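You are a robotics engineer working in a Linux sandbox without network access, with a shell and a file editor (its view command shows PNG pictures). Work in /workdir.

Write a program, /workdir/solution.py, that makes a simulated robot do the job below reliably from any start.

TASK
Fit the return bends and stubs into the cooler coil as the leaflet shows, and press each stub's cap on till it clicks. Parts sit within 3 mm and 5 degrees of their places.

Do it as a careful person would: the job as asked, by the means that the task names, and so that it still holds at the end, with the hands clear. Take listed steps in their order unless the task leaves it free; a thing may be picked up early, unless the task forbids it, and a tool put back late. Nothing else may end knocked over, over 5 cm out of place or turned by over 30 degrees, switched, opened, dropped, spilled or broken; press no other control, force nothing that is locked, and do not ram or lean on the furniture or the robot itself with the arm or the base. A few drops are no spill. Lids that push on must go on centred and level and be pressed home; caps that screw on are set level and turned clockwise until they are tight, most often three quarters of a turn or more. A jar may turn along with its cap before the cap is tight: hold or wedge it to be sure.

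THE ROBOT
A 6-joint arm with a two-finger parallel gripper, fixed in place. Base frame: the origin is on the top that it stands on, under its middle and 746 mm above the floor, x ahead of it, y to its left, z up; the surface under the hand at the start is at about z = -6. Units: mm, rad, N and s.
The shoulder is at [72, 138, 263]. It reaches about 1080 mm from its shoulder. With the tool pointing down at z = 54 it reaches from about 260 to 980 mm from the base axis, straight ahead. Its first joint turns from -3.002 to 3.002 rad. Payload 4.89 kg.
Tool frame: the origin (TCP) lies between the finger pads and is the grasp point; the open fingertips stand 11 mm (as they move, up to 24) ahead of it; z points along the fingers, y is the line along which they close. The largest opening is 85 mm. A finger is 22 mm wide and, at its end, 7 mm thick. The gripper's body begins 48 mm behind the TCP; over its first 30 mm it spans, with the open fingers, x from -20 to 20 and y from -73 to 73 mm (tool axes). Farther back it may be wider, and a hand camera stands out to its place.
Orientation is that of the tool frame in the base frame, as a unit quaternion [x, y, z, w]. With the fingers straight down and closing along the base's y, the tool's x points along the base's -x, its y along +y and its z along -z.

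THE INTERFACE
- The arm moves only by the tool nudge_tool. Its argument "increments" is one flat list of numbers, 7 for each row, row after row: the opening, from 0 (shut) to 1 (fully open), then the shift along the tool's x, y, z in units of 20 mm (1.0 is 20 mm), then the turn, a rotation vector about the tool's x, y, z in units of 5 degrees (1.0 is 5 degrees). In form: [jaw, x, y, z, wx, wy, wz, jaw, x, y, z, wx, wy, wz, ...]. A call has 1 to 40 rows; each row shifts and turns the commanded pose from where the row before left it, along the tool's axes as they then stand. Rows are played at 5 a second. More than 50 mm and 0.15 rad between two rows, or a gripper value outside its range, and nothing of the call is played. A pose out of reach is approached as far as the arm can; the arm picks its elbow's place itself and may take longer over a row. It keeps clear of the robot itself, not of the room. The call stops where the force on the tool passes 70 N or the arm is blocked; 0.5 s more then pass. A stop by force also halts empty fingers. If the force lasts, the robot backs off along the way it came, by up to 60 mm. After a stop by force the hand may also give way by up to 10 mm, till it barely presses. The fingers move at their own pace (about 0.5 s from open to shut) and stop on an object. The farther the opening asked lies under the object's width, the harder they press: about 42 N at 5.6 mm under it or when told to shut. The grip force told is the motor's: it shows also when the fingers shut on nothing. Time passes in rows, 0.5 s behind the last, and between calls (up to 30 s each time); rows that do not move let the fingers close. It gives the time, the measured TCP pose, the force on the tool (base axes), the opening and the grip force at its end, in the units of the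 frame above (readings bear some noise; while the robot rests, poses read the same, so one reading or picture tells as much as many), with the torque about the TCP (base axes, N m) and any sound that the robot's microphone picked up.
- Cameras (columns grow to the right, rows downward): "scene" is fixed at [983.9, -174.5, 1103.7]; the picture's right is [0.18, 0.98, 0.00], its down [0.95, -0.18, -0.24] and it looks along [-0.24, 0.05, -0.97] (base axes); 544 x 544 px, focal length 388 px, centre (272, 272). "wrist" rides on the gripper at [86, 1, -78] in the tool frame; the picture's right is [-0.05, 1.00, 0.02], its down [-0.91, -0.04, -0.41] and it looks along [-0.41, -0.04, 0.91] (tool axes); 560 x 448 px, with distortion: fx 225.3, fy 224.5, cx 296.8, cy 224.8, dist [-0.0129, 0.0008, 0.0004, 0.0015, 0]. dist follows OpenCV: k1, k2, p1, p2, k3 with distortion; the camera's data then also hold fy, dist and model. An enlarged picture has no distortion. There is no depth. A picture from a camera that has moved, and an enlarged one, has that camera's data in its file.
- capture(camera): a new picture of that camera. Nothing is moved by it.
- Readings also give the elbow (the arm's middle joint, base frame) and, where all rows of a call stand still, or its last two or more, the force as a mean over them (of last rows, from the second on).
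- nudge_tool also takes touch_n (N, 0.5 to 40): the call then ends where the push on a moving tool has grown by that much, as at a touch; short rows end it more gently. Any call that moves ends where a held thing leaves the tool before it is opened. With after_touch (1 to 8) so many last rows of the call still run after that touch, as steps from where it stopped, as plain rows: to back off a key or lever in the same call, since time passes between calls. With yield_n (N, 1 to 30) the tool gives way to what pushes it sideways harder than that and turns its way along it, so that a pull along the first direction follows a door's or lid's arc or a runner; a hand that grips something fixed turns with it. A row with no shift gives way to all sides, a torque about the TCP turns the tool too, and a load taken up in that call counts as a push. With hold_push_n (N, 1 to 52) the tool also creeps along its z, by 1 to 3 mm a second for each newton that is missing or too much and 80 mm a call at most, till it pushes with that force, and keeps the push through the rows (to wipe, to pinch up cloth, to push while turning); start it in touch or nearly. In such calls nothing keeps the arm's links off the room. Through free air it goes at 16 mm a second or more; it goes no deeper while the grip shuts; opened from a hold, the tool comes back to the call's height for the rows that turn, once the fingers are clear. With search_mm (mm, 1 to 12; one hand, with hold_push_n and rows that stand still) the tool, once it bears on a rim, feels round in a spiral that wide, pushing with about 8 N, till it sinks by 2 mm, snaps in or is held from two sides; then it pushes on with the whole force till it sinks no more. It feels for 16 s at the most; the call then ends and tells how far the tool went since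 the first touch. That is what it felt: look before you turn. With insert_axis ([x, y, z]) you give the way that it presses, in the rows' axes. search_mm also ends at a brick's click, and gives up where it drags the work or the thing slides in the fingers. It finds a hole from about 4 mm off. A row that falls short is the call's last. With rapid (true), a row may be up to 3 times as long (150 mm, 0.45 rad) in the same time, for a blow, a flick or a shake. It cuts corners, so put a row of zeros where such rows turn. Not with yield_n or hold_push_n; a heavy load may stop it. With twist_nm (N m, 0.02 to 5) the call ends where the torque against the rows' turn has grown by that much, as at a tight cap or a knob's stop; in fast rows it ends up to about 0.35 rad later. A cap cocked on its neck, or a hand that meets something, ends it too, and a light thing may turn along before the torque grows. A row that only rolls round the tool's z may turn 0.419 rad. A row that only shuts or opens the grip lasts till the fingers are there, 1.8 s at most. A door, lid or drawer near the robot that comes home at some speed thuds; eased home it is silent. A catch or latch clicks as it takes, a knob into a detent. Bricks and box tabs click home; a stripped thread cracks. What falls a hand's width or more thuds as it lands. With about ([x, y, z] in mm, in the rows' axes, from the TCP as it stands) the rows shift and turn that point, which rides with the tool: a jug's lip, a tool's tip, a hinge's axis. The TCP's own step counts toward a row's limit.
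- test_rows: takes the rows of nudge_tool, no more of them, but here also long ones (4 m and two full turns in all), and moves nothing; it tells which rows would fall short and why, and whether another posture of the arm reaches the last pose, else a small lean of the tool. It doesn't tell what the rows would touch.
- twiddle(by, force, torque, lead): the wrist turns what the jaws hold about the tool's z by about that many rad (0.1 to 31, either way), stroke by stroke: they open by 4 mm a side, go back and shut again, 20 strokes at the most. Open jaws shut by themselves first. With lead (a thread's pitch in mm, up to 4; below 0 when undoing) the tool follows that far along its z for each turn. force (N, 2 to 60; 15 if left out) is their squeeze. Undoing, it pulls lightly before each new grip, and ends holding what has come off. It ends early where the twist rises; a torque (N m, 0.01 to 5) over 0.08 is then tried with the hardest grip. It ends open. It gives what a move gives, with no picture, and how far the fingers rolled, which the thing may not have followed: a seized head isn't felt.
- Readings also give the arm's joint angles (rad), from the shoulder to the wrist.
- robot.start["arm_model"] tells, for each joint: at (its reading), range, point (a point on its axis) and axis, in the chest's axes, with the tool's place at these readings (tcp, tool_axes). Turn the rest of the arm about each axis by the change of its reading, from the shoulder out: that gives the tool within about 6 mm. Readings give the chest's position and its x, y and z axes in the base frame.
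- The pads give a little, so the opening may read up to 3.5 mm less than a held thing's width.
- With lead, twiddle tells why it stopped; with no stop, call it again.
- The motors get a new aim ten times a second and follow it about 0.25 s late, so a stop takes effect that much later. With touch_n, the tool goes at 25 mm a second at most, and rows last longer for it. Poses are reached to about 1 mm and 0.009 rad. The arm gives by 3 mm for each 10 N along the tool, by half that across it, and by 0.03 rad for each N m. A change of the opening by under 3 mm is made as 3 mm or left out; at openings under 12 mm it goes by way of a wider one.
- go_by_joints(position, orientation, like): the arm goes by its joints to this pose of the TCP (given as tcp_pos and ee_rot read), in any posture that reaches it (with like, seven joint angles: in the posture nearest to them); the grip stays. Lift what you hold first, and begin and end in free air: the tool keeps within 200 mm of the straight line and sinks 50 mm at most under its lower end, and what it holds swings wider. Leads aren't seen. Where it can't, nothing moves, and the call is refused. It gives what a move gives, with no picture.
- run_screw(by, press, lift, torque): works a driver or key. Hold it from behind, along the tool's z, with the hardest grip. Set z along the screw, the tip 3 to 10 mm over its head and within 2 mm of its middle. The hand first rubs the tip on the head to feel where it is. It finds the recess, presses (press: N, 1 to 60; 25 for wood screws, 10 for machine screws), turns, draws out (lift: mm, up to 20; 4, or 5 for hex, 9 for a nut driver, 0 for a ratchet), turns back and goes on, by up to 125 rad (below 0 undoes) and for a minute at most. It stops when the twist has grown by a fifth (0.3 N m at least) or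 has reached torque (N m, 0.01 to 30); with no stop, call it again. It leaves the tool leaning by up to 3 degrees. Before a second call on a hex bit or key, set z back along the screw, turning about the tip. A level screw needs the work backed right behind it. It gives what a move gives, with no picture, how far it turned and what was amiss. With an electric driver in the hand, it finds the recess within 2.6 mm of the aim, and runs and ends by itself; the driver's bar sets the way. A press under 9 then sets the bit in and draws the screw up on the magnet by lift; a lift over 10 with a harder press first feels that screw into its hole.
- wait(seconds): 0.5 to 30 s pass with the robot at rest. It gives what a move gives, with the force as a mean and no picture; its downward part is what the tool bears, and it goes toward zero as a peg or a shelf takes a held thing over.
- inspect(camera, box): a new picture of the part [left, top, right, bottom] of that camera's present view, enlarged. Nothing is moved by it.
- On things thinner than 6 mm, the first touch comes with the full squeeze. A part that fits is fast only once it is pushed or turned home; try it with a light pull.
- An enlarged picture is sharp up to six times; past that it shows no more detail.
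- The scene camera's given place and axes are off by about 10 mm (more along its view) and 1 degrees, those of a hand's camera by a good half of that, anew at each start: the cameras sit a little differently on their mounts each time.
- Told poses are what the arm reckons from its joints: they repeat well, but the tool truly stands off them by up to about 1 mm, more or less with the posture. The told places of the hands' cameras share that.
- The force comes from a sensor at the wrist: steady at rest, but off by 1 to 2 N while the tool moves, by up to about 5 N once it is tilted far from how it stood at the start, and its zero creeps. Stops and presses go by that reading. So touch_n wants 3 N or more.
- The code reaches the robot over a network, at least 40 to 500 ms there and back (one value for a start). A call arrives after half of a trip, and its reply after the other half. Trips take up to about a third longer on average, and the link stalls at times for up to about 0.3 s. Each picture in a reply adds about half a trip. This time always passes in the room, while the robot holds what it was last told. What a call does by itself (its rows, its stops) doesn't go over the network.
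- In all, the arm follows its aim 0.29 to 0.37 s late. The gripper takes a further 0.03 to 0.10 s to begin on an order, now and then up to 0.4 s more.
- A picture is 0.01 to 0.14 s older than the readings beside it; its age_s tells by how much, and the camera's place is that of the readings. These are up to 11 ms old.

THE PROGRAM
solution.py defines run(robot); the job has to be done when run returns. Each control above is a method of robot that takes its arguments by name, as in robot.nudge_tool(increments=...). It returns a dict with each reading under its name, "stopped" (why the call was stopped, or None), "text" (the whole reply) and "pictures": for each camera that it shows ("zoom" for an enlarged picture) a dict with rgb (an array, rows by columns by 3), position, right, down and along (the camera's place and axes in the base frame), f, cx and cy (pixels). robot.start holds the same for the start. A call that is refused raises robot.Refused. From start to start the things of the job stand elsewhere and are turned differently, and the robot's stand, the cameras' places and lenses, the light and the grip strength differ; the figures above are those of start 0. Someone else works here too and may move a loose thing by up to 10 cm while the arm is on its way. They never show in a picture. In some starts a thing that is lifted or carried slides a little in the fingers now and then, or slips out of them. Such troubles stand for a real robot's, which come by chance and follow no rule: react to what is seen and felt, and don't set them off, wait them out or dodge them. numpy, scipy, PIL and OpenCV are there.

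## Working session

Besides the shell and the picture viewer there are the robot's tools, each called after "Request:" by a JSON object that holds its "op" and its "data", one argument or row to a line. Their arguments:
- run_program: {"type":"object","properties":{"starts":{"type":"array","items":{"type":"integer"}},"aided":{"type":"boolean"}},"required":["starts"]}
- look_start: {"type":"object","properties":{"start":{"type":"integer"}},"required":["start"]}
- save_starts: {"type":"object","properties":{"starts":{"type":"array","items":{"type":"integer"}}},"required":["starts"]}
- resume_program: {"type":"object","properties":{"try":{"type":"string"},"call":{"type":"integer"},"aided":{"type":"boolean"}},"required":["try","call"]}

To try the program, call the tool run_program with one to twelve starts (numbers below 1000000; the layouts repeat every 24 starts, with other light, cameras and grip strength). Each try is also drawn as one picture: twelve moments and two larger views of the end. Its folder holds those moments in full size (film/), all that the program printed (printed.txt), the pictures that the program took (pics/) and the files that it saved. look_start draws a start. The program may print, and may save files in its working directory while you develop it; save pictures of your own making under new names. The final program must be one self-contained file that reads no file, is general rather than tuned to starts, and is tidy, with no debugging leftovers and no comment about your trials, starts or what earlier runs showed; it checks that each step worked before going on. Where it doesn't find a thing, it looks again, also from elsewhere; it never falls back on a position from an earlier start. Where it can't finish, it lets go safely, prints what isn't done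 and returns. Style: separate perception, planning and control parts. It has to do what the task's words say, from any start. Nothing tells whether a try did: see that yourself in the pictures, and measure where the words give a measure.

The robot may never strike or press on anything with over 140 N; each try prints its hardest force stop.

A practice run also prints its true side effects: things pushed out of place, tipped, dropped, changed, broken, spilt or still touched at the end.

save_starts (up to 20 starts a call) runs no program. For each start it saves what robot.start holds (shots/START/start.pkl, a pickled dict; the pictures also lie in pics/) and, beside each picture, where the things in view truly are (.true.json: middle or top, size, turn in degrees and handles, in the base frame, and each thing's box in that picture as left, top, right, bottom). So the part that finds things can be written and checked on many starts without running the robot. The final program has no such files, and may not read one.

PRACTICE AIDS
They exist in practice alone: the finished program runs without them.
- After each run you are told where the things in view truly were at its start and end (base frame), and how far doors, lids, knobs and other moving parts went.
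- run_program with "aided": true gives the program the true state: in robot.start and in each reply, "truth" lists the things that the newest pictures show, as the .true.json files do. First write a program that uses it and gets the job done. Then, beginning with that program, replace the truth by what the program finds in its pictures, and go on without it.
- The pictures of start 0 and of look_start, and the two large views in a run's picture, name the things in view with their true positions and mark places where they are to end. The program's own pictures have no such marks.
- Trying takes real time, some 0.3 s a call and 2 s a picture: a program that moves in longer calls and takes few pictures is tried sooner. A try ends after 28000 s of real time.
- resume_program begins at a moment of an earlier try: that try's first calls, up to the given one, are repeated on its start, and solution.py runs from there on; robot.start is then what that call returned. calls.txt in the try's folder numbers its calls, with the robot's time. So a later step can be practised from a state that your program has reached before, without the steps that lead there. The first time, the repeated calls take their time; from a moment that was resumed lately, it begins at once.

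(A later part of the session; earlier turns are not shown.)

View /workdir/v/s1.png

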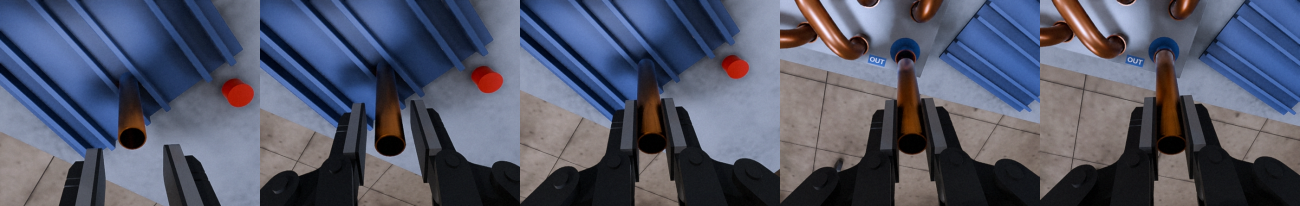

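```bash
cd /workdir && wc dev/src/*.py dev/rec.py && cat dev/rec.py && cat dev/src/60_ctl.py && ls runs && df -h . | tail -1
```

```text
   312   1437  11393 dev/src/00_head.py
   358   2087  17383 dev/src/20_view.py
   413   2664  21857 dev/src/30_parts.py
   398   2758  22357 dev/src/40_arm.py
   365   2464  20041 dev/src/50_grasp.py
   131    704   6660 dev/src/60_ctl.py
   631   3242  30896 dev/src/70_job.py
    30    215   1684 dev/rec.py
  2638  15571 132271 total


import pickle as _pickle, time as _time, traceback as _tb, sys as _sys
class _Rec:
    def __init__(s, robot):
        s._r = robot; s.start = robot.start; s.Refused = robot.Refused; s.log = [('start', {}, robot.start)]
    def __getattr__(s, name):
        f = getattr(s._r, name)
        def call(**kw):
            o = f(**kw); s.log.append((name, kw, o))
            hs = [l for l in o['text'].splitlines() if l.startswith('heard')]
            if hs or (o['stopped'] and 'as much as was asked' not in o['stopped'] and 'it sank' not in o['stopped']) or 'out of reach' in o['text']:
                print('   #%d' % (len(s.log) - 1), hs, (o['stopped'] or 'OUT OF REACH' * ('out of reach' in o['text'])).split(';')[0], o.get('tcp_pos'))
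            return o
        return call
_run = run
_REC = [None]
def DBG(*a):
    print('#%d' % (len(_REC[0].log) - 1), *[np.round(x, 2).tolist() if isinstance(x, (np.ndarray, float, np.floating)) else x for x in a])
def run(robot):
    r = _REC[0] = _Rec(robot); t = _time.process_time(); out = _sys.stdout
    with open('dbg.txt', 'w') as f:
        import builtins; p = builtins.print; globals()['print'] = lambda *a: p(*a, file=f)
        try: _run(r)
        except Exception: print(_tb.format_exc()); p('CRASH')
        finally:
            _pickle.dump(r.log, open('log.pkl', 'wb')); print('cpu', round(_time.process_time() - t), 'calls', len(r.log))
def DBG_parts(scene):
    n = [sum(p.shape is s for p in (*scene.parts, *scene.seated)) for s in scene.kit.shapes]
    return str(n) + ' '.join('%s%s m%.2f t%d' % (p.shape.name, p.middle.astype(int), p.match, np.degrees(p.tilt)) for p in scene.parts if p.match < 0.7 or p.tilt > 0.3)
# ======================================================================================
# Control
# ======================================================================================


class Trouble(Exception):
    """A step did not work out."""


class Arm:
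    """Moves the tool and takes pictures. Keeps the commanded pose, from which rows are counted."""

    STRIDE, LOADED_STRIDE, ROW_TURN, MAX_ROWS = 46.0, 25.0, 0.14, 40

    def __init__(self, robot):
        self.robot = robot
        self.kinematics = Kinematics(robot.start)
        self._read(robot.start)
        self.aim = self.pose
        self.jaw = min(self.opening, FULL_OPENING)
        self.mounts = {"wrist": Mount(), "scene": Mount()}
        self.frames = {name: View(robot.start["pictures"][name], mount) for name, mount in self.mounts.items()}
        self.camera_on_tool = inverse(self.pose) @ self.frames["wrist"].told
        self.heard = []

    def _read(self, reply):
        self.pose = make_pose(Rotation.from_quat(reply["ee_rot"]).as_matrix(), reply["tcp_pos"])
        self.joints = np.array(reply["joint angles"], float)[Kinematics.JOINTS]
        self.opening, self.squeeze = float(reply["opening"]), float(reply["gripper_force"])
        self.force = np.array(reply.get("mean force", reply["contact_force"]), float)
        self.stopped = reply["stopped"] or next((line for line in reply["text"].splitlines() if "out of reach" in line), None)
        if "arm on something" in (self.stopped or ""):
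            self.kinematics.padding = min(self.kinematics.padding + 8, 16)

    def play(self, poses, **options):
        """Moves the commanded pose through these poses, a row each; tells whether all were played."""
        for first in range(0, len(poses), self.MAX_ROWS):
            batch = np.array([self.aim, *poses[first:first + self.MAX_ROWS]])
            steps = inverse(batch[:-1]) @ batch[1:]
            rows = np.column_stack([np.full(len(steps), self.jaw / FULL_OPENING), steps[:, :3, 3] / 20,
                                    to_rotvec(steps[:, :3, :3]) / np.radians(5)])
            reply = self.robot.nudge_tool(increments=rows.round(5).ravel().tolist(), **options)
            self._read(reply)
            self.heard += [line for line in reply["text"].splitlines() if line.startswith("heard")]
            if self.stopped:
                self.aim = self.pose
                return False
            self.aim = self.pose if "hold_push_n" in options else batch[-1]
        return True

    def follow(self, path, stride):
        """Plays a path of joints in rows of up to stride mm, shorter where it bends."""
        poses = self.kinematics.forward(path)
        poses = poses[np.append(norm(np.diff(path, axis=0)) > 1e-6, True)]
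        kept, last = [], self.aim
        for i, pose in enumerate(poses[:-1]):
            step = inverse(last) @ poses[i + 1]
            heading = pose[:3, 3] - last[:3, 3]
            onward = poses[min(i + 2, len(poses) - 1), :3, 3] - pose[:3, 3]
            corner = min(norm(heading), norm(onward)) > 3 and angle_between(heading, onward) > 0.9
            if corner or norm(step[:3, 3]) > stride or norm(to_rotvec(step[:3, :3])) > self.ROW_TURN:
                kept.append(pose)
                last = pose
        corners = [self.aim, *kept, poses[-1]]
        return self.play([pose for a, b in zip(corners, corners[1:]) for pose in self._between(a, b, stride)])

    def _between(self, start, goal, step):
        shift = goal[:3, 3] - start[:3, 3]
        rotvec = to_rotvec(start[:3, :3].T @ goal[:3, :3])
        count = int(max(norm(shift) / step, norm(rotvec) / self.ROW_TURN)) + 1
        shares = np.arange(1, count + 1)[:, None] / count
        return make_pose(start[:3, :3] @ from_rotvec(shares * rotvec), start[:3, 3] + shares * shift)

    def line(self, goal, step=25.0, rest=0, **options):
        """Moves the commanded pose straight to a goal, by step mm a row."""
        return self.play([*self._between(self.aim, goal, step), *[goal] * rest], **options)

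    def shift(self, shift, step=10.0, **options):
        return self.line(shifted(self.aim, shift), step, **options)

    def back_off(self, distance):
        return self.line(backed(self.aim, distance), 10.0)

    def settle(self, goal, tolerance=0.3):
        """Trims the commanded pose till the measured one is at a goal close by."""
        for _ in range(5):
            shift = goal[:3, 3] - self.pose[:3, 3]
            rotvec = to_rotvec(goal[:3, :3] @ self.pose[:3, :3].T)
            if norm(shift * [1, 1, 0.5]) + 30 * norm(rotvec) < tolerance:
                break
            if not self.line(make_pose(from_rotvec(0.8 * rotvec) @ self.aim[:3, :3], self.aim[:3, 3] + 0.8 * shift)):
                raise Trouble(f"the arm stopped ({self.stopped})")

    def holds(self):
        return self.squeeze > 3 and self.opening > 7

    def clicked(self):
        return any("snap" in sound or "click" in sound for sound in self.heard)

    def grip(self, opening):
        self.jaw = opening
        self.play([self.aim] * 2)

    def feel_down(self, force):
        """Pushes straight down, feeling round for a hole, till the tool sinks no more."""
        self.play([self.aim] * 5, hold_push_n=force, search_mm=5, insert_axis=(-UP @ self.aim[:3, :3]).round(4).tolist())

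    def travel(self, room, goal, load=None, risk=None):
        """Goes to a pose in free air by a way that keeps clear of the room; with a load, by a low way of little risk."""
        joints, fits = self.kinematics.solve(goal)
        path = Trip(room, self.joints, joints, max(self.opening, self.jaw), load).way(risk) if fits else None
        if path is None:
            raise Trouble("there is no clear way for the arm")
        if not self.follow(path, self.STRIDE if load is None else self.LOADED_STRIDE):
            raise Trouble(f"the arm stopped on its way ({self.stopped})")

    def look(self, target, radius, camera="wrist"):
        """An enlarged view of a ball about a target."""
        frame = copy.copy(self.frames[camera])
        if camera == "wrist":
            frame.told = self.pose @ self.camera_on_tool
        sight = tool_axes(unit(target - frame.eye), 0.0)
        pixels = frame.project(target + circle(radius, 16) @ sight.T)
        low = np.clip(pixels.min(0), 0, frame.size - 40)
        return self.enlarge(camera, [*low, *np.clip(pixels.max(0), low + 40, frame.size)])

    def enlarge(self, camera, box):
        reply = self.robot.inspect(camera=camera, box=[int(round(edge)) for edge in box])
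        return View(reply["pictures"]["zoom"], self.mounts[camera], gripper_boxes(self.opening, self.pose))


021_start13
021_start15
021_start18
021_start19
021_start20
021_start21
021_start22
021_start23
021_start3
021_start8
022_start103
022_start104
022_start110
022_start114
022_start116
022_start117
022_start118
022_start99
023_start100
023_start101
023_start102
023_start109
023_start111
023_start112
023_start115
023_start116
023_start117
023_start96
023_start97
023_start98
/dev/vda        252G  8.9G   73G  11% /
```

```bash
cd /workdir && cat dev/src/70_job.py
```

```text
class Lookout:
    """Takes the cameras where they are needed and keeps the scene up to date."""

    USUAL_RIM = 89.0
    EASEL_HEIGHT = 310.0
    EASEL_PLACES = (((0, 260, 0), (190, 110), 0.36), ((30, 875, np.pi), (230, 150), 0.66))
    CALIBRATION = ((260, 0.0, 0.0, 1.6), (170, 0.35, 1.6, 0.8), (260, 0.6, 0.0, 0.0),
                   (170, 0.0, 0.0, -0.8), (260, 0.6, -1.6, -1.2), (200, 0.45, 3.1, -1.8))

    def __init__(self, arm):
        self.arm = arm
        self.scene = None
        self.heading = arm.joints[0]
        self.sightings = []

    def room(self):
        """Till the easels are known, the arm stays above their height and does not swing its shoulder."""
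        if self.heading is None:
            return self.scene.room()
        return Room(self.arm.kinematics, self.EASEL_HEIGHT, ROBOT_STAND, heading=self.heading)

    def withdraw(self):
        """Draws the hand up and in, without a swing of the first joint."""
        arm, room = self.arm, self.room()
        postures = raised_joints(arm.joints[0], np.array([-0.15, 0.1, 0.35, -0.4]))
        arm.travel(room, arm.kinematics.forward(postures[np.minimum(room.arm_gap(postures), 20).argmax()]))

    def view(self, target, radius, distance, fault=None, spin=None):
        """A view of a ball from a side that has not been used for it; fault(eye) tells what speaks against an eye."""
        arm, room = self.arm, self.room()
        if self.heading is None:
            ranges, sights = distance * 1.35 ** np.arange(4), cone(np.radians([0, 14, 27, 38, 50]), 12)
        else:
            ranges, sights = distance * 1.2 ** np.arange(7), cone(np.radians([0, 14, 26, 36, 44, 51, 57]), 20)
        eyes = (target - ranges[ranges < 1000, None, None] * sights).reshape(-1, 3)
        sights = unit(target - eyes)
        costs = 2.5 * np.log(norm(eyes - target) / distance) + [fault(eye) if fault else 0 for eye in eyes]
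        used = [sight for place, sight in self.sightings if norm(place - target) < 15]
        for age, sight in enumerate(reversed(used[-4:] if spin is None else [])):
            costs += 4 * 0.5 ** age * ramp(angle_between(sights, sight), 0.85, 0)
        poses = plan_viewpoint(room, arm.camera_on_tool[:3, 3], arm.joints, arm.jaw, target, radius, eyes, costs, spin)
        for pose in itertools.islice(poses, 8):
            with contextlib.suppress(Trouble):
                arm.travel(room, pose)
                arm.play([arm.aim])
                view = arm.look(target, radius)
                self.sightings.append((target, unit(target - view.eye)))
                return view
        raise Trouble("the camera can't be brought to look at a place")

    def scene_views(self):
        for x, y in ((122, 122), (0, 0), (244, 0), (0, 244), (244, 244)):
            yield self.arm.enlarge("scene", [x, y, x + 300, y + 300])

    def spot_coil(self):
        """Finds the coil roughly: with the scene camera, else with the hand camera from several places."""
        self.withdraw()
        places = (turn(2, a) @ [620, 0, self.USUAL_RIM] for a in (0, -0.6, 0.6, -1.2, 1.2))
        best = 0.4, None
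        for view in itertools.chain(self.scene_views(), (self.view(place, 300, 560) for place in places)):
            best = max(best, find_coil(view, self.USUAL_RIM), key=lambda found: found[0])
            if best[0] > 0.65:
                break
        if best[1] is None:
            raise Trouble("the coil is not to be seen")
        self.scene = Scene(self.arm.kinematics, best[1])

    def spot_easels(self):
        """Finds the easels that stand behind the coil, from high up, with a first calibration of the camera."""
        scene = self.scene
        with contextlib.suppress(Trouble):
            self.calibrate(2.0)
        for (x, y, yaw), reach, swing in self.EASEL_PLACES:
            width = scene.easels[0].width if scene.easels else Leaflet.USUAL_WIDTH
            guess = Leaflet(*scene.on_bench(x, y), scene.coil.values[3] + yaw, width)
            easel = self.locate_easel(guess, reach, swing, bool(scene.easels))
            if easel:
                scene.easels.append(easel)
            elif not scene.easels:
                raise Trouble("the leaflet is not to be seen")
        self.heading = None

    def locate_easel(self, guess, reach, swing, sized=True):
        line_maps = []
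        for count in range(1, 6):
            line_maps.append(LineMap(self.view(at(guess.pose, (0, 100, 110)), 260 + reach[0] / 2, 560)))
            if count >= 3:
                support, easel = find_easel(line_maps, guess, reach, swing, sized)
                DBG("easel", support, easel.values[[0, 1, 3]])
                if support > (0.42 if count < 5 else 0.34):
                    return easel
        return None

    def calibrate(self, distance=1.0):
        """Measures the coil and the hand camera's mount together, from views with the hand turned all ways."""
        scene, mount = self.scene, self.arm.mounts["wrist"]
        for _ in range(3):
            views = [self.view(scene.coil.pose[:3, 3], 200, 420, self.hiding(scene.coil.sockets))]
            quality, coil = find_coil(views[0], scene.coil.values[2])
            if quality < 0.4:
                continue
            middle = coil.pose[:3, 3]
            outward = np.arctan2(*(middle - self.arm.kinematics.shoulder)[1::-1])
            for length, lean, side, spin in self.CALIBRATION:
                sight = turn(2, outward + side) @ [np.sin(lean), 0, -np.cos(lean)]
                views.append(self.view(middle, 135, length * distance, lambda eye: 3 * angle_between(middle - eye, sight), spin))
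            coil, error, misfit = fit_coil_and_mount(views, coil)
            if distance == 1 or misfit > 0.6: DBG("calibrated", coil.values, error, misfit)
            if misfit < 0.6 * distance:
                mount.set(error)
                mount.cast = colour_cast(views[0], coil)
                scene.coil, scene.kit = coil, Kit(coil.scale)
                return
        raise Trouble("the coil's sockets can't be measured")

    def hiding(self, points):
        """How much speaks against an eye for seeing some points: things in between, or too steep a look."""
        boxes = self.scene.clutter().boxes
        points = points[np.min([box.distance(points) for box in boxes], 0) > 0]

        def fault(eye):
            if not len(points):
                return 0.0
            hidden = np.min([box.entry(eye, points) for box in boxes], 0) < 1
            return 6 * hidden.mean() + 1.5 * abs(angle_between(eye - points.mean(0), UP) - 0.45)

        return fault

    def read_leaflet(self):
        """Reads the plan till two views agree; gives its links and whether the long stub goes in at IN."""
        scene, readings = self.scene, {}
        for _ in range(6):
            easel = scene.easels[0]
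            target, facing = easel.on_sheet(np.array([[0.1, 0.17, 0]]))[0], easel.sheet[:3, 2]
            view = self.view(target, 190, 380, lambda eye: 3 * angle_between(eye - target, facing))
            found = find_leaflet(view, easel.pose[:3, 3] * [1, 1, 0] + scene.coil.bench * UP, 330)
            if found:
                scene.easels[0], links = found
                readings.setdefault(links, []).append(view)
                if len(readings[links]) == 2:
                    return links, long_stub_at_inlet(readings[links], scene.easels[0])
        raise Trouble("the leaflet can't be read")

    def area_views(self, middle, count):
        span = np.linspace(-120, 120, 7)
        fault = self.hiding(middle + level_grid(span, span, 15).reshape(-1, 3) @ self.scene.coil.pose[:3, :3].T)
        views = []
        for _ in range(count):
            try:
                views.append(self.view(middle + 25 * UP, 200, 390, fault))
            except Trouble as trouble:
                DBG("no view", middle, trouble)
                break
        return views

    def survey(self):
        """Looks over the whole bench for loose parts."""
        scene = self.scene
        middles = [scene.on_bench(x, y) for x, y in ((-390, -65), (-390, 185), (-130, 185), (-130, -65),
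                                                     (130, -65), (130, 185), (390, 185), (390, -65))]
        views = [view for middle in middles for view in self.area_views(middle, 2)]
        scene.update_parts(views, scene.on_bench(0, 0), np.inf)
        DBG("survey", DBG_parts(scene))

    def rescan(self, place):
        """Looks again at the bench round a place."""
        middle = np.array([*place[:2], self.scene.coil.bench])
        views = self.area_views(middle, 3)
        if views:
            self.scene.update_parts(views, middle, 220)
        DBG("rescan", place.astype(int), DBG_parts(self.scene))

    def examine(self, part, fit):
        """Measures a part's pose from close by with fit(views, part, clutter); also gives wide views from the same places."""
        clutter = self.scene.clutter_round(part)
        full = 2 * len(part.shape.line) + 32
        fitted = part

        def fault(eye):
            points, normals = outline(fitted, eye)
            beside = points + 1.5 * normals
            clear = ~clutter.confuses(eye, beside) & (np.min([box.entry(eye, beside) for box in clutter.boxes], 0) > 1)
            sight = unit(eye - fitted.middle)
            shows_no_end = part.shape.is_cap and abs(sight @ fitted.pose[:3, 2]) < 0.4
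            return 4 * (1 - clear.sum() / full) + 1.5 * abs(angle_between(sight, UP) - 0.6) + shows_no_end

        close, wide = [], []
        for _ in range(3):
            close.append(self.view(part.middle, 62, 220, fault))
            wide.append(self.arm.look(part.middle, 170))
            if len(close) >= 2:
                fitted = fit(close, part, clutter)
                if (fitted.match > 0.8 and fitted.tilt < 0.3) or fitted.match < 0.35:
                    break
        if fitted.match < 0.8 or fitted.offset_from(part) > 3 or fitted.tilt > 0.3: DBG("examined", part.shape.name, fitted.middle, fitted.match, "tilt", np.degrees(fitted.tilt), "moved", fitted.offset_from(part))
        return fitted, wide


class Fitter:
    """Does the job: clears the way, fits the parts step by step, checks them and tidies up."""

    LOOSE_MATCH, SEAT_MATCH = 0.62, 0.52
    SQUEEZE = 3.0
    SURVEY_COST = 7

    def __init__(self, robot):
        self.arm = Arm(robot)
        self.lookout = Lookout(self.arm)
        self.steps = []
        self.held = None
        self.sight_error = np.eye(4)
        self.homes = []
        self.postures = np.zeros((0, 6))
        self.setbacks = []

    @property
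    def scene(self):
        return self.lookout.scene

    def prepare(self):
        lookout = self.lookout
        lookout.spot_coil()
        lookout.spot_easels()
        corners = np.array([self.scene.on_bench(x, y) for x in (-480, 0, 480) for y in (-120, 150)])
        headings = self.arm.kinematics.aim(corners, np.tile(-UP, (len(corners), 1)), 0.0)[0][:, 0]
        headings = [*headings[norm(corners - self.arm.kinematics.shoulder * [1, 1, 0]) > 280], self.arm.joints[0]]
        self.keep_room(raised_joints(np.linspace(min(headings), max(headings), 24)))
        lookout.calibrate()
        self.steps = plan_seats(self.scene.coil, self.scene.kit, *lookout.read_leaflet())
        lookout.survey()
        grips = np.array([seat.top + 8 * UP for seats in self.steps for seat in seats])
        self.keep_room(self.arm.kinematics.aim(grips, np.tile(-UP, (len(grips), 1)), 0.0)[0])

    # ------------------------------------------------------------ easels

    def keep_room(self, postures):
        """Makes room for postures that are needed all through the job."""
        self.make_room(postures)
        self.postures = np.vstack([self.postures, postures])

    def make_room(self, postures):
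        """Moves aside the easels that the arm would touch in these postures; tells whether any was moved."""
        scene, count = self.scene, len(self.homes)
        for index in np.repeat(range(len(scene.easels)), 2)[::-1]:
            easel = scene.easels[index]
            if easel_gap(scene.kinematics, easel, postures) > 15:
                continue
            views = [v for x in (-300, 300) for v in self.lookout.area_views(at(easel.pose, (x, 130, 0)), 2)]
            scene.update_ground(views + self.lookout.area_views(at(easel.pose, (0, 300, 0)), 2))
            shift = plan_easel_shift(scene, easel, np.vstack([self.postures, postures]), self.arm.joints[0])
            DBG("shift easel", index, easel.values, shift and (shift[0].values.round(2), shift[1].grips))
            if shift:
                self.homes.append((index, easel))
                self.move_easel(index, *shift)
        return len(self.homes) > count

    def carry_easel(self, easel, goal, tool):
        arm = self.arm
        arm.jaw = EASEL_OPENING
        arm.travel(self.scene.room(), backed(tool, APPROACH + 15))
        try:
            if not arm.line(tool, 5.0, touch_n=5):
                raise Trouble("the hand met the easel too early")
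            for opening in (30.0, 15.0, 0.0):
                arm.grip(opening)
            arm.shift(EASEL_LIFT * UP, 4.0)
            arm.play([change @ arm.aim for change in easel_way(easel, goal, int(goal.offset_from(easel) / 12) + 2)])
            arm.shift(-EASEL_LIFT * UP, 3.0, touch_n=15)
        finally:
            arm.grip(EASEL_OPENING)
            arm.back_off(APPROACH + 15)

    def push_easel(self, easel, goal, tool):
        arm, shift = self.arm, goal.middle - easel.middle
        arm.jaw = 0.0
        arm.travel(self.scene.room(), tool)
        arm.shift(shift + 0.7 * EASEL_RUN_UP * unit(shift), 4.0, touch_n=15)
        arm.shift(-EASEL_RUN_UP * unit(shift))

    def move_easel(self, index, goal, hold):
        scene = self.scene
        (self.carry_easel if hold.grips else self.push_easel)(scene.easels[index], goal, hold.tool)
        scene.easels[index] = goal
        with contextlib.suppress(Trouble):
            scene.easels[index] = (self.lookout.locate_easel(goal, (50, 50), 0.2)
                                   or self.lookout.locate_easel(goal, (250, 200), 0.8) or goal)

    def put_easels_back(self):
        scene = self.scene
        while self.homes:
            index, home = self.homes.pop()
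            for _ in range(3):
                easel = scene.easels[index]
                if norm(easel.middle - home.middle) < 20 and easel.offset_from(home) < 45:
                    break
                hold = next(filter(None, (plan(scene, easel, home) for plan in hold_planners(self.arm.joints[0]))), None)
                if not hold:
                    raise Trouble("an easel can't be put back")
                self.move_easel(index, home, hold)

    # ------------------------------------------------------------ one part

    def confirm(self, part, fit):
        """The part's pose by fit(view, clutter) in one more picture from where the hand is, if that shows it."""
        view = self.arm.look(part.middle, 30 + part.shape.height / 2)
< truncated lines 306-322 >
... tool):
        """Takes a part; tells whether the grip is as planned, and not just a pinch from where the fingers met something."""
        arm, scene = self.arm, self.scene
        scene.failed_picks.append(tool)
        part.pose = max(equal_poses(part.shape, part.pose), key=lambda pose: pose[:3, 0] @ tool[:3, 1])
        arm.jaw = 2 * part.shape.radius + JAW_PLAY
        arm.travel(scene.room(), backed(tool, APPROACH))
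        arm.settle(backed(tool, APPROACH), 0.8)
        self.confirm_loose(part)
        firm = arm.shift(APPROACH * tool[:3, 2], 5.0, touch_n=6) or norm(arm.pose[:3, 3] - tool[:3, 3]) < 2
        if firm:
            arm.settle(tool, 0.6)
        self.confirm_loose(part)
        width = np.ptp(gripped_range(part, arm.pose))
        if not firm: DBG("pinch", width, arm.pose[:3, 3] - tool[:3, 3])
        if width < 1.3 * part.shape.radius:
            raise Trouble(f"the fingers met something beside the {part.shape.name}")
        arm.grip(width - self.SQUEEZE)
        if not arm.holds() or arm.opening > 2 * part.shape.radius + 3.5:
            raise Trouble(f"the fingers did not close on the {part.shape.name}")
        scene.parts.remove(part)
        self.held = Part(part.shape, inverse(arm.pose) @ part.pose)
        arm.shift(LIFT * UP, 6.0, rest=1)
        self.check_hold()
        scene.failed_picks.pop()
        return firm

    def check_hold(self):
        """Makes sure that the part is still in the fingers, and sees whether it has turned or slid."""
        arm, shape = self.arm, self.held.shape
        if not arm.holds():
            raise Trouble(f"the {shape.name} slipped out of the fingers")
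        shares = (0.25, 0.5, 0.75, 1) if shape.span and abs(self.held.pose[1, 1]) < np.cos(0.04) else ()
        guesses = [Part(shape, arm.pose @ squared_up(shape, self.held.pose, share) @ self.sight_error) for share in (0, *shares)]
        seen = self.confirm(guesses[0], lambda view, clutter: fit_held_part(view, guesses, clutter, arm.pose))
        self.held = Part(shape, inverse(arm.pose) @ seen.pose @ inverse(self.sight_error))

    def carry_over(self, goal, height):
        """Brings the held part to a height over a goal; gives the tool pose that puts it at the goal."""
        arm, scene = self.arm, self.scene
        arm.travel(scene.room(), shifted(goal @ inverse(self.held.pose), height * UP), self.held.balls(),
                   functools.partial(fall_risk, scene))
        arm.play([arm.aim])
        self.check_hold()
        return goal @ inverse(self.held.pose)

    def release(self):
        arm, opening = self.arm, 2 * self.held.shape.radius + JAW_PLAY
        arm.grip(opening)
        self.held = None
        arm.back_off(APPROACH)

    def let_down(self, depth, step):
        """Lowers the held part till it touches, and lets it go there."""
        arm = self.arm
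        arm.shift(-depth * UP, step, touch_n=3)
        self.scene.parts.append(Part(self.held.shape, arm.pose @ self.held.pose))
        self.scene.note_foot(self.scene.parts[-1])
        DBG("set down", self.scene.parts[-1].middle)
        self.release()

    def set_down(self):
        """Stands the held part on a bare place of the bench, else lays it there."""
        arm, scene, shape = self.arm, self.scene, self.held.shape
        for roll in (0, 0.1, -0.1, np.pi / 2, np.pi / 2 + 0.15, np.pi / 2 - 0.15, np.pi):
            goal = plan_placing(scene.room(), self.held, *plan_rest_poses(scene, Part(shape, arm.pose @ self.held.pose), roll))
            if goal is not None:
                break
        else:
            raise Trouble(f"there is no place to set the {shape.name} down")
        above = shifted(self.carry_over(goal, LIFT), 6 * UP)
        arm.line(above, 8.0)
        arm.settle(above, 0.8)
        self.let_down(10, 0.8)

    def insert(self, goal):
        """Lowers the held part into its seat, feeling round for the mouth where it bears on the rim."""
        arm = self.arm
        depth = Coil.SEAT_DEPTH * self.scene.coil.scale
        self.carry_over(goal, LIFT + 6)
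        arm.heard.clear()
        for force in (10, 14, 22):
            place = goal @ inverse(self.held.pose)
            above = shifted(place, (depth + 7) * UP)
            arm.line(above, 6.0)
            arm.settle(above, 0.5)
            arm.shift(-(depth + 13) * UP, 1.5, touch_n=4)
            if arm.holds() and arm.pose[2, 3] - place[2, 3] > 3:
                DBG("feel", arm.pose[2, 3] - place[2, 3])
                arm.grip(0.0)
                arm.feel_down(force)
                DBG(" felt", arm.pose[:3, 3] - place[:3, 3])
            if not arm.holds() or arm.pose[2, 3] - place[2, 3] < 0.45 * depth:
                return self.release()
            arm.shift((depth + 6) * UP, 6.0, rest=1)
            self.check_hold()
        raise Trouble(f"the {self.held.shape.name} does not go in")

    def touch(self, tool):
        """Lowers the shut fingertips till they touch about at a pose; gives the upward force felt just before."""
        arm = self.arm
        arm.jaw = 0.0
        arm.travel(self.scene.room(), shifted(tool, 20 * UP))
        arm.settle(shifted(tool, 20 * UP), 0.6)
        resting = arm.force[2]
        arm.shift(-30 * UP, 2.0, touch_n=5)
        return resting

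    def press(self, part, force):
        """Presses on a part's top with the shut fingertips, till it clicks or the force is reached."""
        arm = self.arm
        tool = plan_touch(self.scene.room(part, *self.scene.under(part)), part.top, 0.25)
        if tool is None:
            raise Trouble(f"the {part.shape.name} can't be pressed")
        resting = self.touch(tool)
        for _ in range(14):
            if arm.clicked() or arm.force[2] - resting > force:
                break
            arm.shift(-2 * UP, 1.0)
        DBG("pressed", arm.pose[:3, 3] - tool[:3, 3], arm.force, arm.heard)
        arm.line(shifted(tool, 30 * UP), 6.0)
        return arm.clicked()

    def drag(self, part):
        """Slides a part into the open with the fingertips on its top."""
        arm = self.arm
        plan = None if self.scene.on_coil(part) else plan_drag(self.scene, part)
        if plan is None:
            raise Trouble(f"the {part.shape.name} is out of reach")
        tool, shift = plan
        self.touch(tool)
        arm.shift(shift, 6.0, hold_push_n=5)
        DBG("drag", shift, arm.force, arm.pose[:3, 3] - tool[:3, 3])
        arm.shift(30 * UP, 5.0)
        self.scene.note_foot(Part(part.shape, shifted(part.pose, shift / 2)))
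        self.lookout.rescan(part.middle + 0.7 * shift)

    def click_cap(self, seat):
        """Presses a cap that sits on its stub till it clicks. If it won't, the stub is upside down and has to come out."""
        scene, cap = self.scene, self.scene.seated[seat]
        scene.count_as_loose(cap)
        if self.arm.clicked() or self.press(cap, 48) or self.press(cap, 58):
            scene.parts.remove(cap)
            scene.seated[seat] = cap
            return
        print(f"The {seat.shape.name} does not click: turning its stub over.")
        stubs = scene.under(cap)
        try:
            self.move_part(cap, [])
        finally:
            for stub in stubs:
                scene.count_as_loose(stub)
                scene.note_foot(stub.flipped())

    def check_seat(self, seat):
        """Looks at a part that was put in its seat, presses it home where needed, and notes how it sits."""
        scene = self.scene
        for _ in range(2):
            scene.seated[seat] = seat
            part = scene.seated[seat] = self.lookout.examine(seat, functools.partial(fit_part, tilt=0.03))[0]
            if part.match < self.SEAT_MATCH or part.offset_from(seat) > 10:
                break
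            if part.offset_from(seat) < (4.5 if seat.shape.is_cap else 2.5):
                return
            self.press(part, 45)
        scene.count_as_loose(part)
        raise Trouble(f"the {seat.shape.name} does not sit right")

    def free_part(self, part):
        """Clears the way to a part that can't be taken: moves an easel or other parts aside, else drags it out."""
        scene = self.scene
        plan = plan_transfer(scene.room(part, *scene.easels), part, part.pose[None])
        if plan and self.make_room(scene.kinematics.solve(np.array([plan.pick, backed(plan.pick, APPROACH)]))[0]):
            return
        others = plan_clearing(scene, part)
        DBG("clearing", [(other.shape.name, other.middle.astype(int)) for other in others])
        while others:
            other = next((other for other in others if can_lift(scene, other)), None)
            if other is None:
                break
            others.remove(other)
            self.move_part(other, [])
            if not others:
                return self.move_part(part, []) if scene.coil_gap(part) < 70 else None
        self.drag(part)

    def move_part(self, known, seats):
        """Takes a loose part to one of some seats, or a stage of the way there."""
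        scene, lookout = self.scene, self.lookout
        scene.count_as_loose(known)
        part, wide = lookout.examine(known, fit_cap if known.shape.is_cap and not scene.under(known) else fit_part)
        scene.parts.remove(known)
        if part.match < (self.SEAT_MATCH if scene.under(part) else self.LOOSE_MATCH):
            raise Trouble(f"the {part.shape.name} is not where it was")
        part = scene.oriented(part)
        scene.parts.append(part)
        scene.update_ground(wide)
        missed = scene.missed_parts(wide)
        if missed:
            return lookout.rescan(missed[0].middle)
        if len(scene.failures(part)) > (1 if part.shape.is_stub and np.sin(part.tilt) > 0.8 else 3):
            scene.failed_picks.clear()
            return self.drag(part)
        free = [seat for seat in seats if not any(seat.overlaps(other, 15) for other in scene.parts if other is not part)]
        goals = np.reshape([equal_poses(part.shape, seat.pose) for seat in free or seats], (-1, 4, 4))
        plan, direct = plan_move(scene, part, goals)
        if plan is None:
            return self.free_part(part) if seats else self.drag(part)
        firm = self.pick(part, plan.pick)
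        goal = plan_placing(scene.room(), self.held, goals) if direct and firm else None
        if goal is None:
            return self.set_down()
        self.insert(goal)
        seat = min(seats, key=Part(part.shape, goal).offset_from)
        self.check_seat(seat)
        if seat.shape.is_cap:
            self.click_cap(seat)

    # ------------------------------------------------------------ the whole job

    def next_part(self, seats):
        """The loose part to take next: one on or by the coil, else a sure one that has given no trouble, the farthest first."""
        def rank(part):
            troubles = sum(norm(place - part.middle) < 25 for place in self.setbacks)
            urgency = 2 * self.scene.on_coil(part) + 0.8 * ramp(self.scene.coil_gap(part), 80, 30) + norm(part.middle[:2]) / 2000
            return troubles + 4 * max(0.7 - part.match, 0) - urgency

        return min((p for p in self.scene.parts if any(p.shape is seat.shape for seat in seats)), key=rank, default=None)

    def free_hand(self):
        """Sets down what the fingers hold, else lowers it where it is; opens them and backs away."""
        arm = self.arm
        if self.held and arm.holds():
            with contextlib.suppress(Trouble):
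                return self.set_down()
        if self.held and arm.holds():
            return self.let_down(arm.pose[2, 3] - self.scene.coil.bench, 2.0)
        if self.held:
            self.scene.note_foot(Part(self.held.shape, arm.pose @ self.held.pose))
        self.held = None
        arm.grip(min(max(arm.jaw, arm.opening + JAW_PLAY if arm.jaw == 0 else 0), FULL_OPENING))
        if arm.pose[2, 3] < 200:
            arm.back_off(APPROACH)

    def open_seats(self, step):
        """The empty seats of a step; a cap's only once its stub is in."""
        seated = self.scene.seated
        return [seat for seat in self.steps[step] if seat not in seated
                and (not seat.shape.is_cap or any(map(seat.overlaps, seated)))]

    def attempt(self, part, seats):
        """Tries once to move a part; after trouble, frees the hand and looks at how things lie now."""
        try:
            self.move_part(part, [seat for seat in seats if seat.shape is part.shape])
        except Trouble as trouble:
            print(f"Looking again: {trouble}.")
            place = self.arm.pose[:3, 3] if self.held else part.middle
            self.setbacks.append(part.middle)
            self.free_hand()
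            self.lookout.rescan(place)

    def recheck(self):
        """Looks over the fitted parts once more; those that have left their seats count as loose again."""
        scene = self.scene
        top = scene.coil.pose[:3, 3] + 25 * UP
        views = [self.lookout.view(top, 170, 330, self.lookout.hiding(scene.coil.sockets)) for _ in range(3)]
        for seat, part in list(scene.seated.items()):
            if scene.shown_share(views, part) < 0.5:
                DBG("recheck", seat.shape.name, scene.shown_share(views, part))
                with contextlib.suppress(Trouble):
                    self.check_seat(seat)

    def fit_parts(self):
        """Works on the first step that has empty seats, for as long as it has attempts left."""
        self.prepare()
        for step, seats in enumerate(self.steps):
            for part in [part for part in self.scene.parts if any(part.shape is seat.shape for seat in seats)]:
                if would_be_boxed_in(self.scene, part, sum(self.steps[:step], [])):
                    DBG("boxed in", part.shape.name)
                    self.attempt(part, [])
        attempts, checked = [4 * len(seats) + 22 for seats in self.steps], False
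        while True:
            step = next((step for step, left in enumerate(attempts) if left > 0 and self.open_seats(step)), None)
            if step is None:
                if checked:
                    return
                self.recheck()
            elif part := self.next_part(self.open_seats(step)):
                attempts[step] -= 1
                self.attempt(part, self.open_seats(step))
            else:
                attempts[step] -= self.SURVEY_COST
                self.lookout.survey()
            checked = step is None

    def run(self):
        for stage in (self.fit_parts, self.free_hand, self.put_easels_back, self.lookout.withdraw):
            try:
                stage()
            except Trouble as trouble:
                print(f"Given up: {trouble}.")
        left = [seat.shape.name for seats in self.steps for seat in seats if seat not in self.scene.seated]
        if left or not self.steps:
            print("Not fitted:", ", ".join(left) or "all parts")
        else:
            print("All parts are fitted.")


def run(robot):
    Fitter(robot).run()
```

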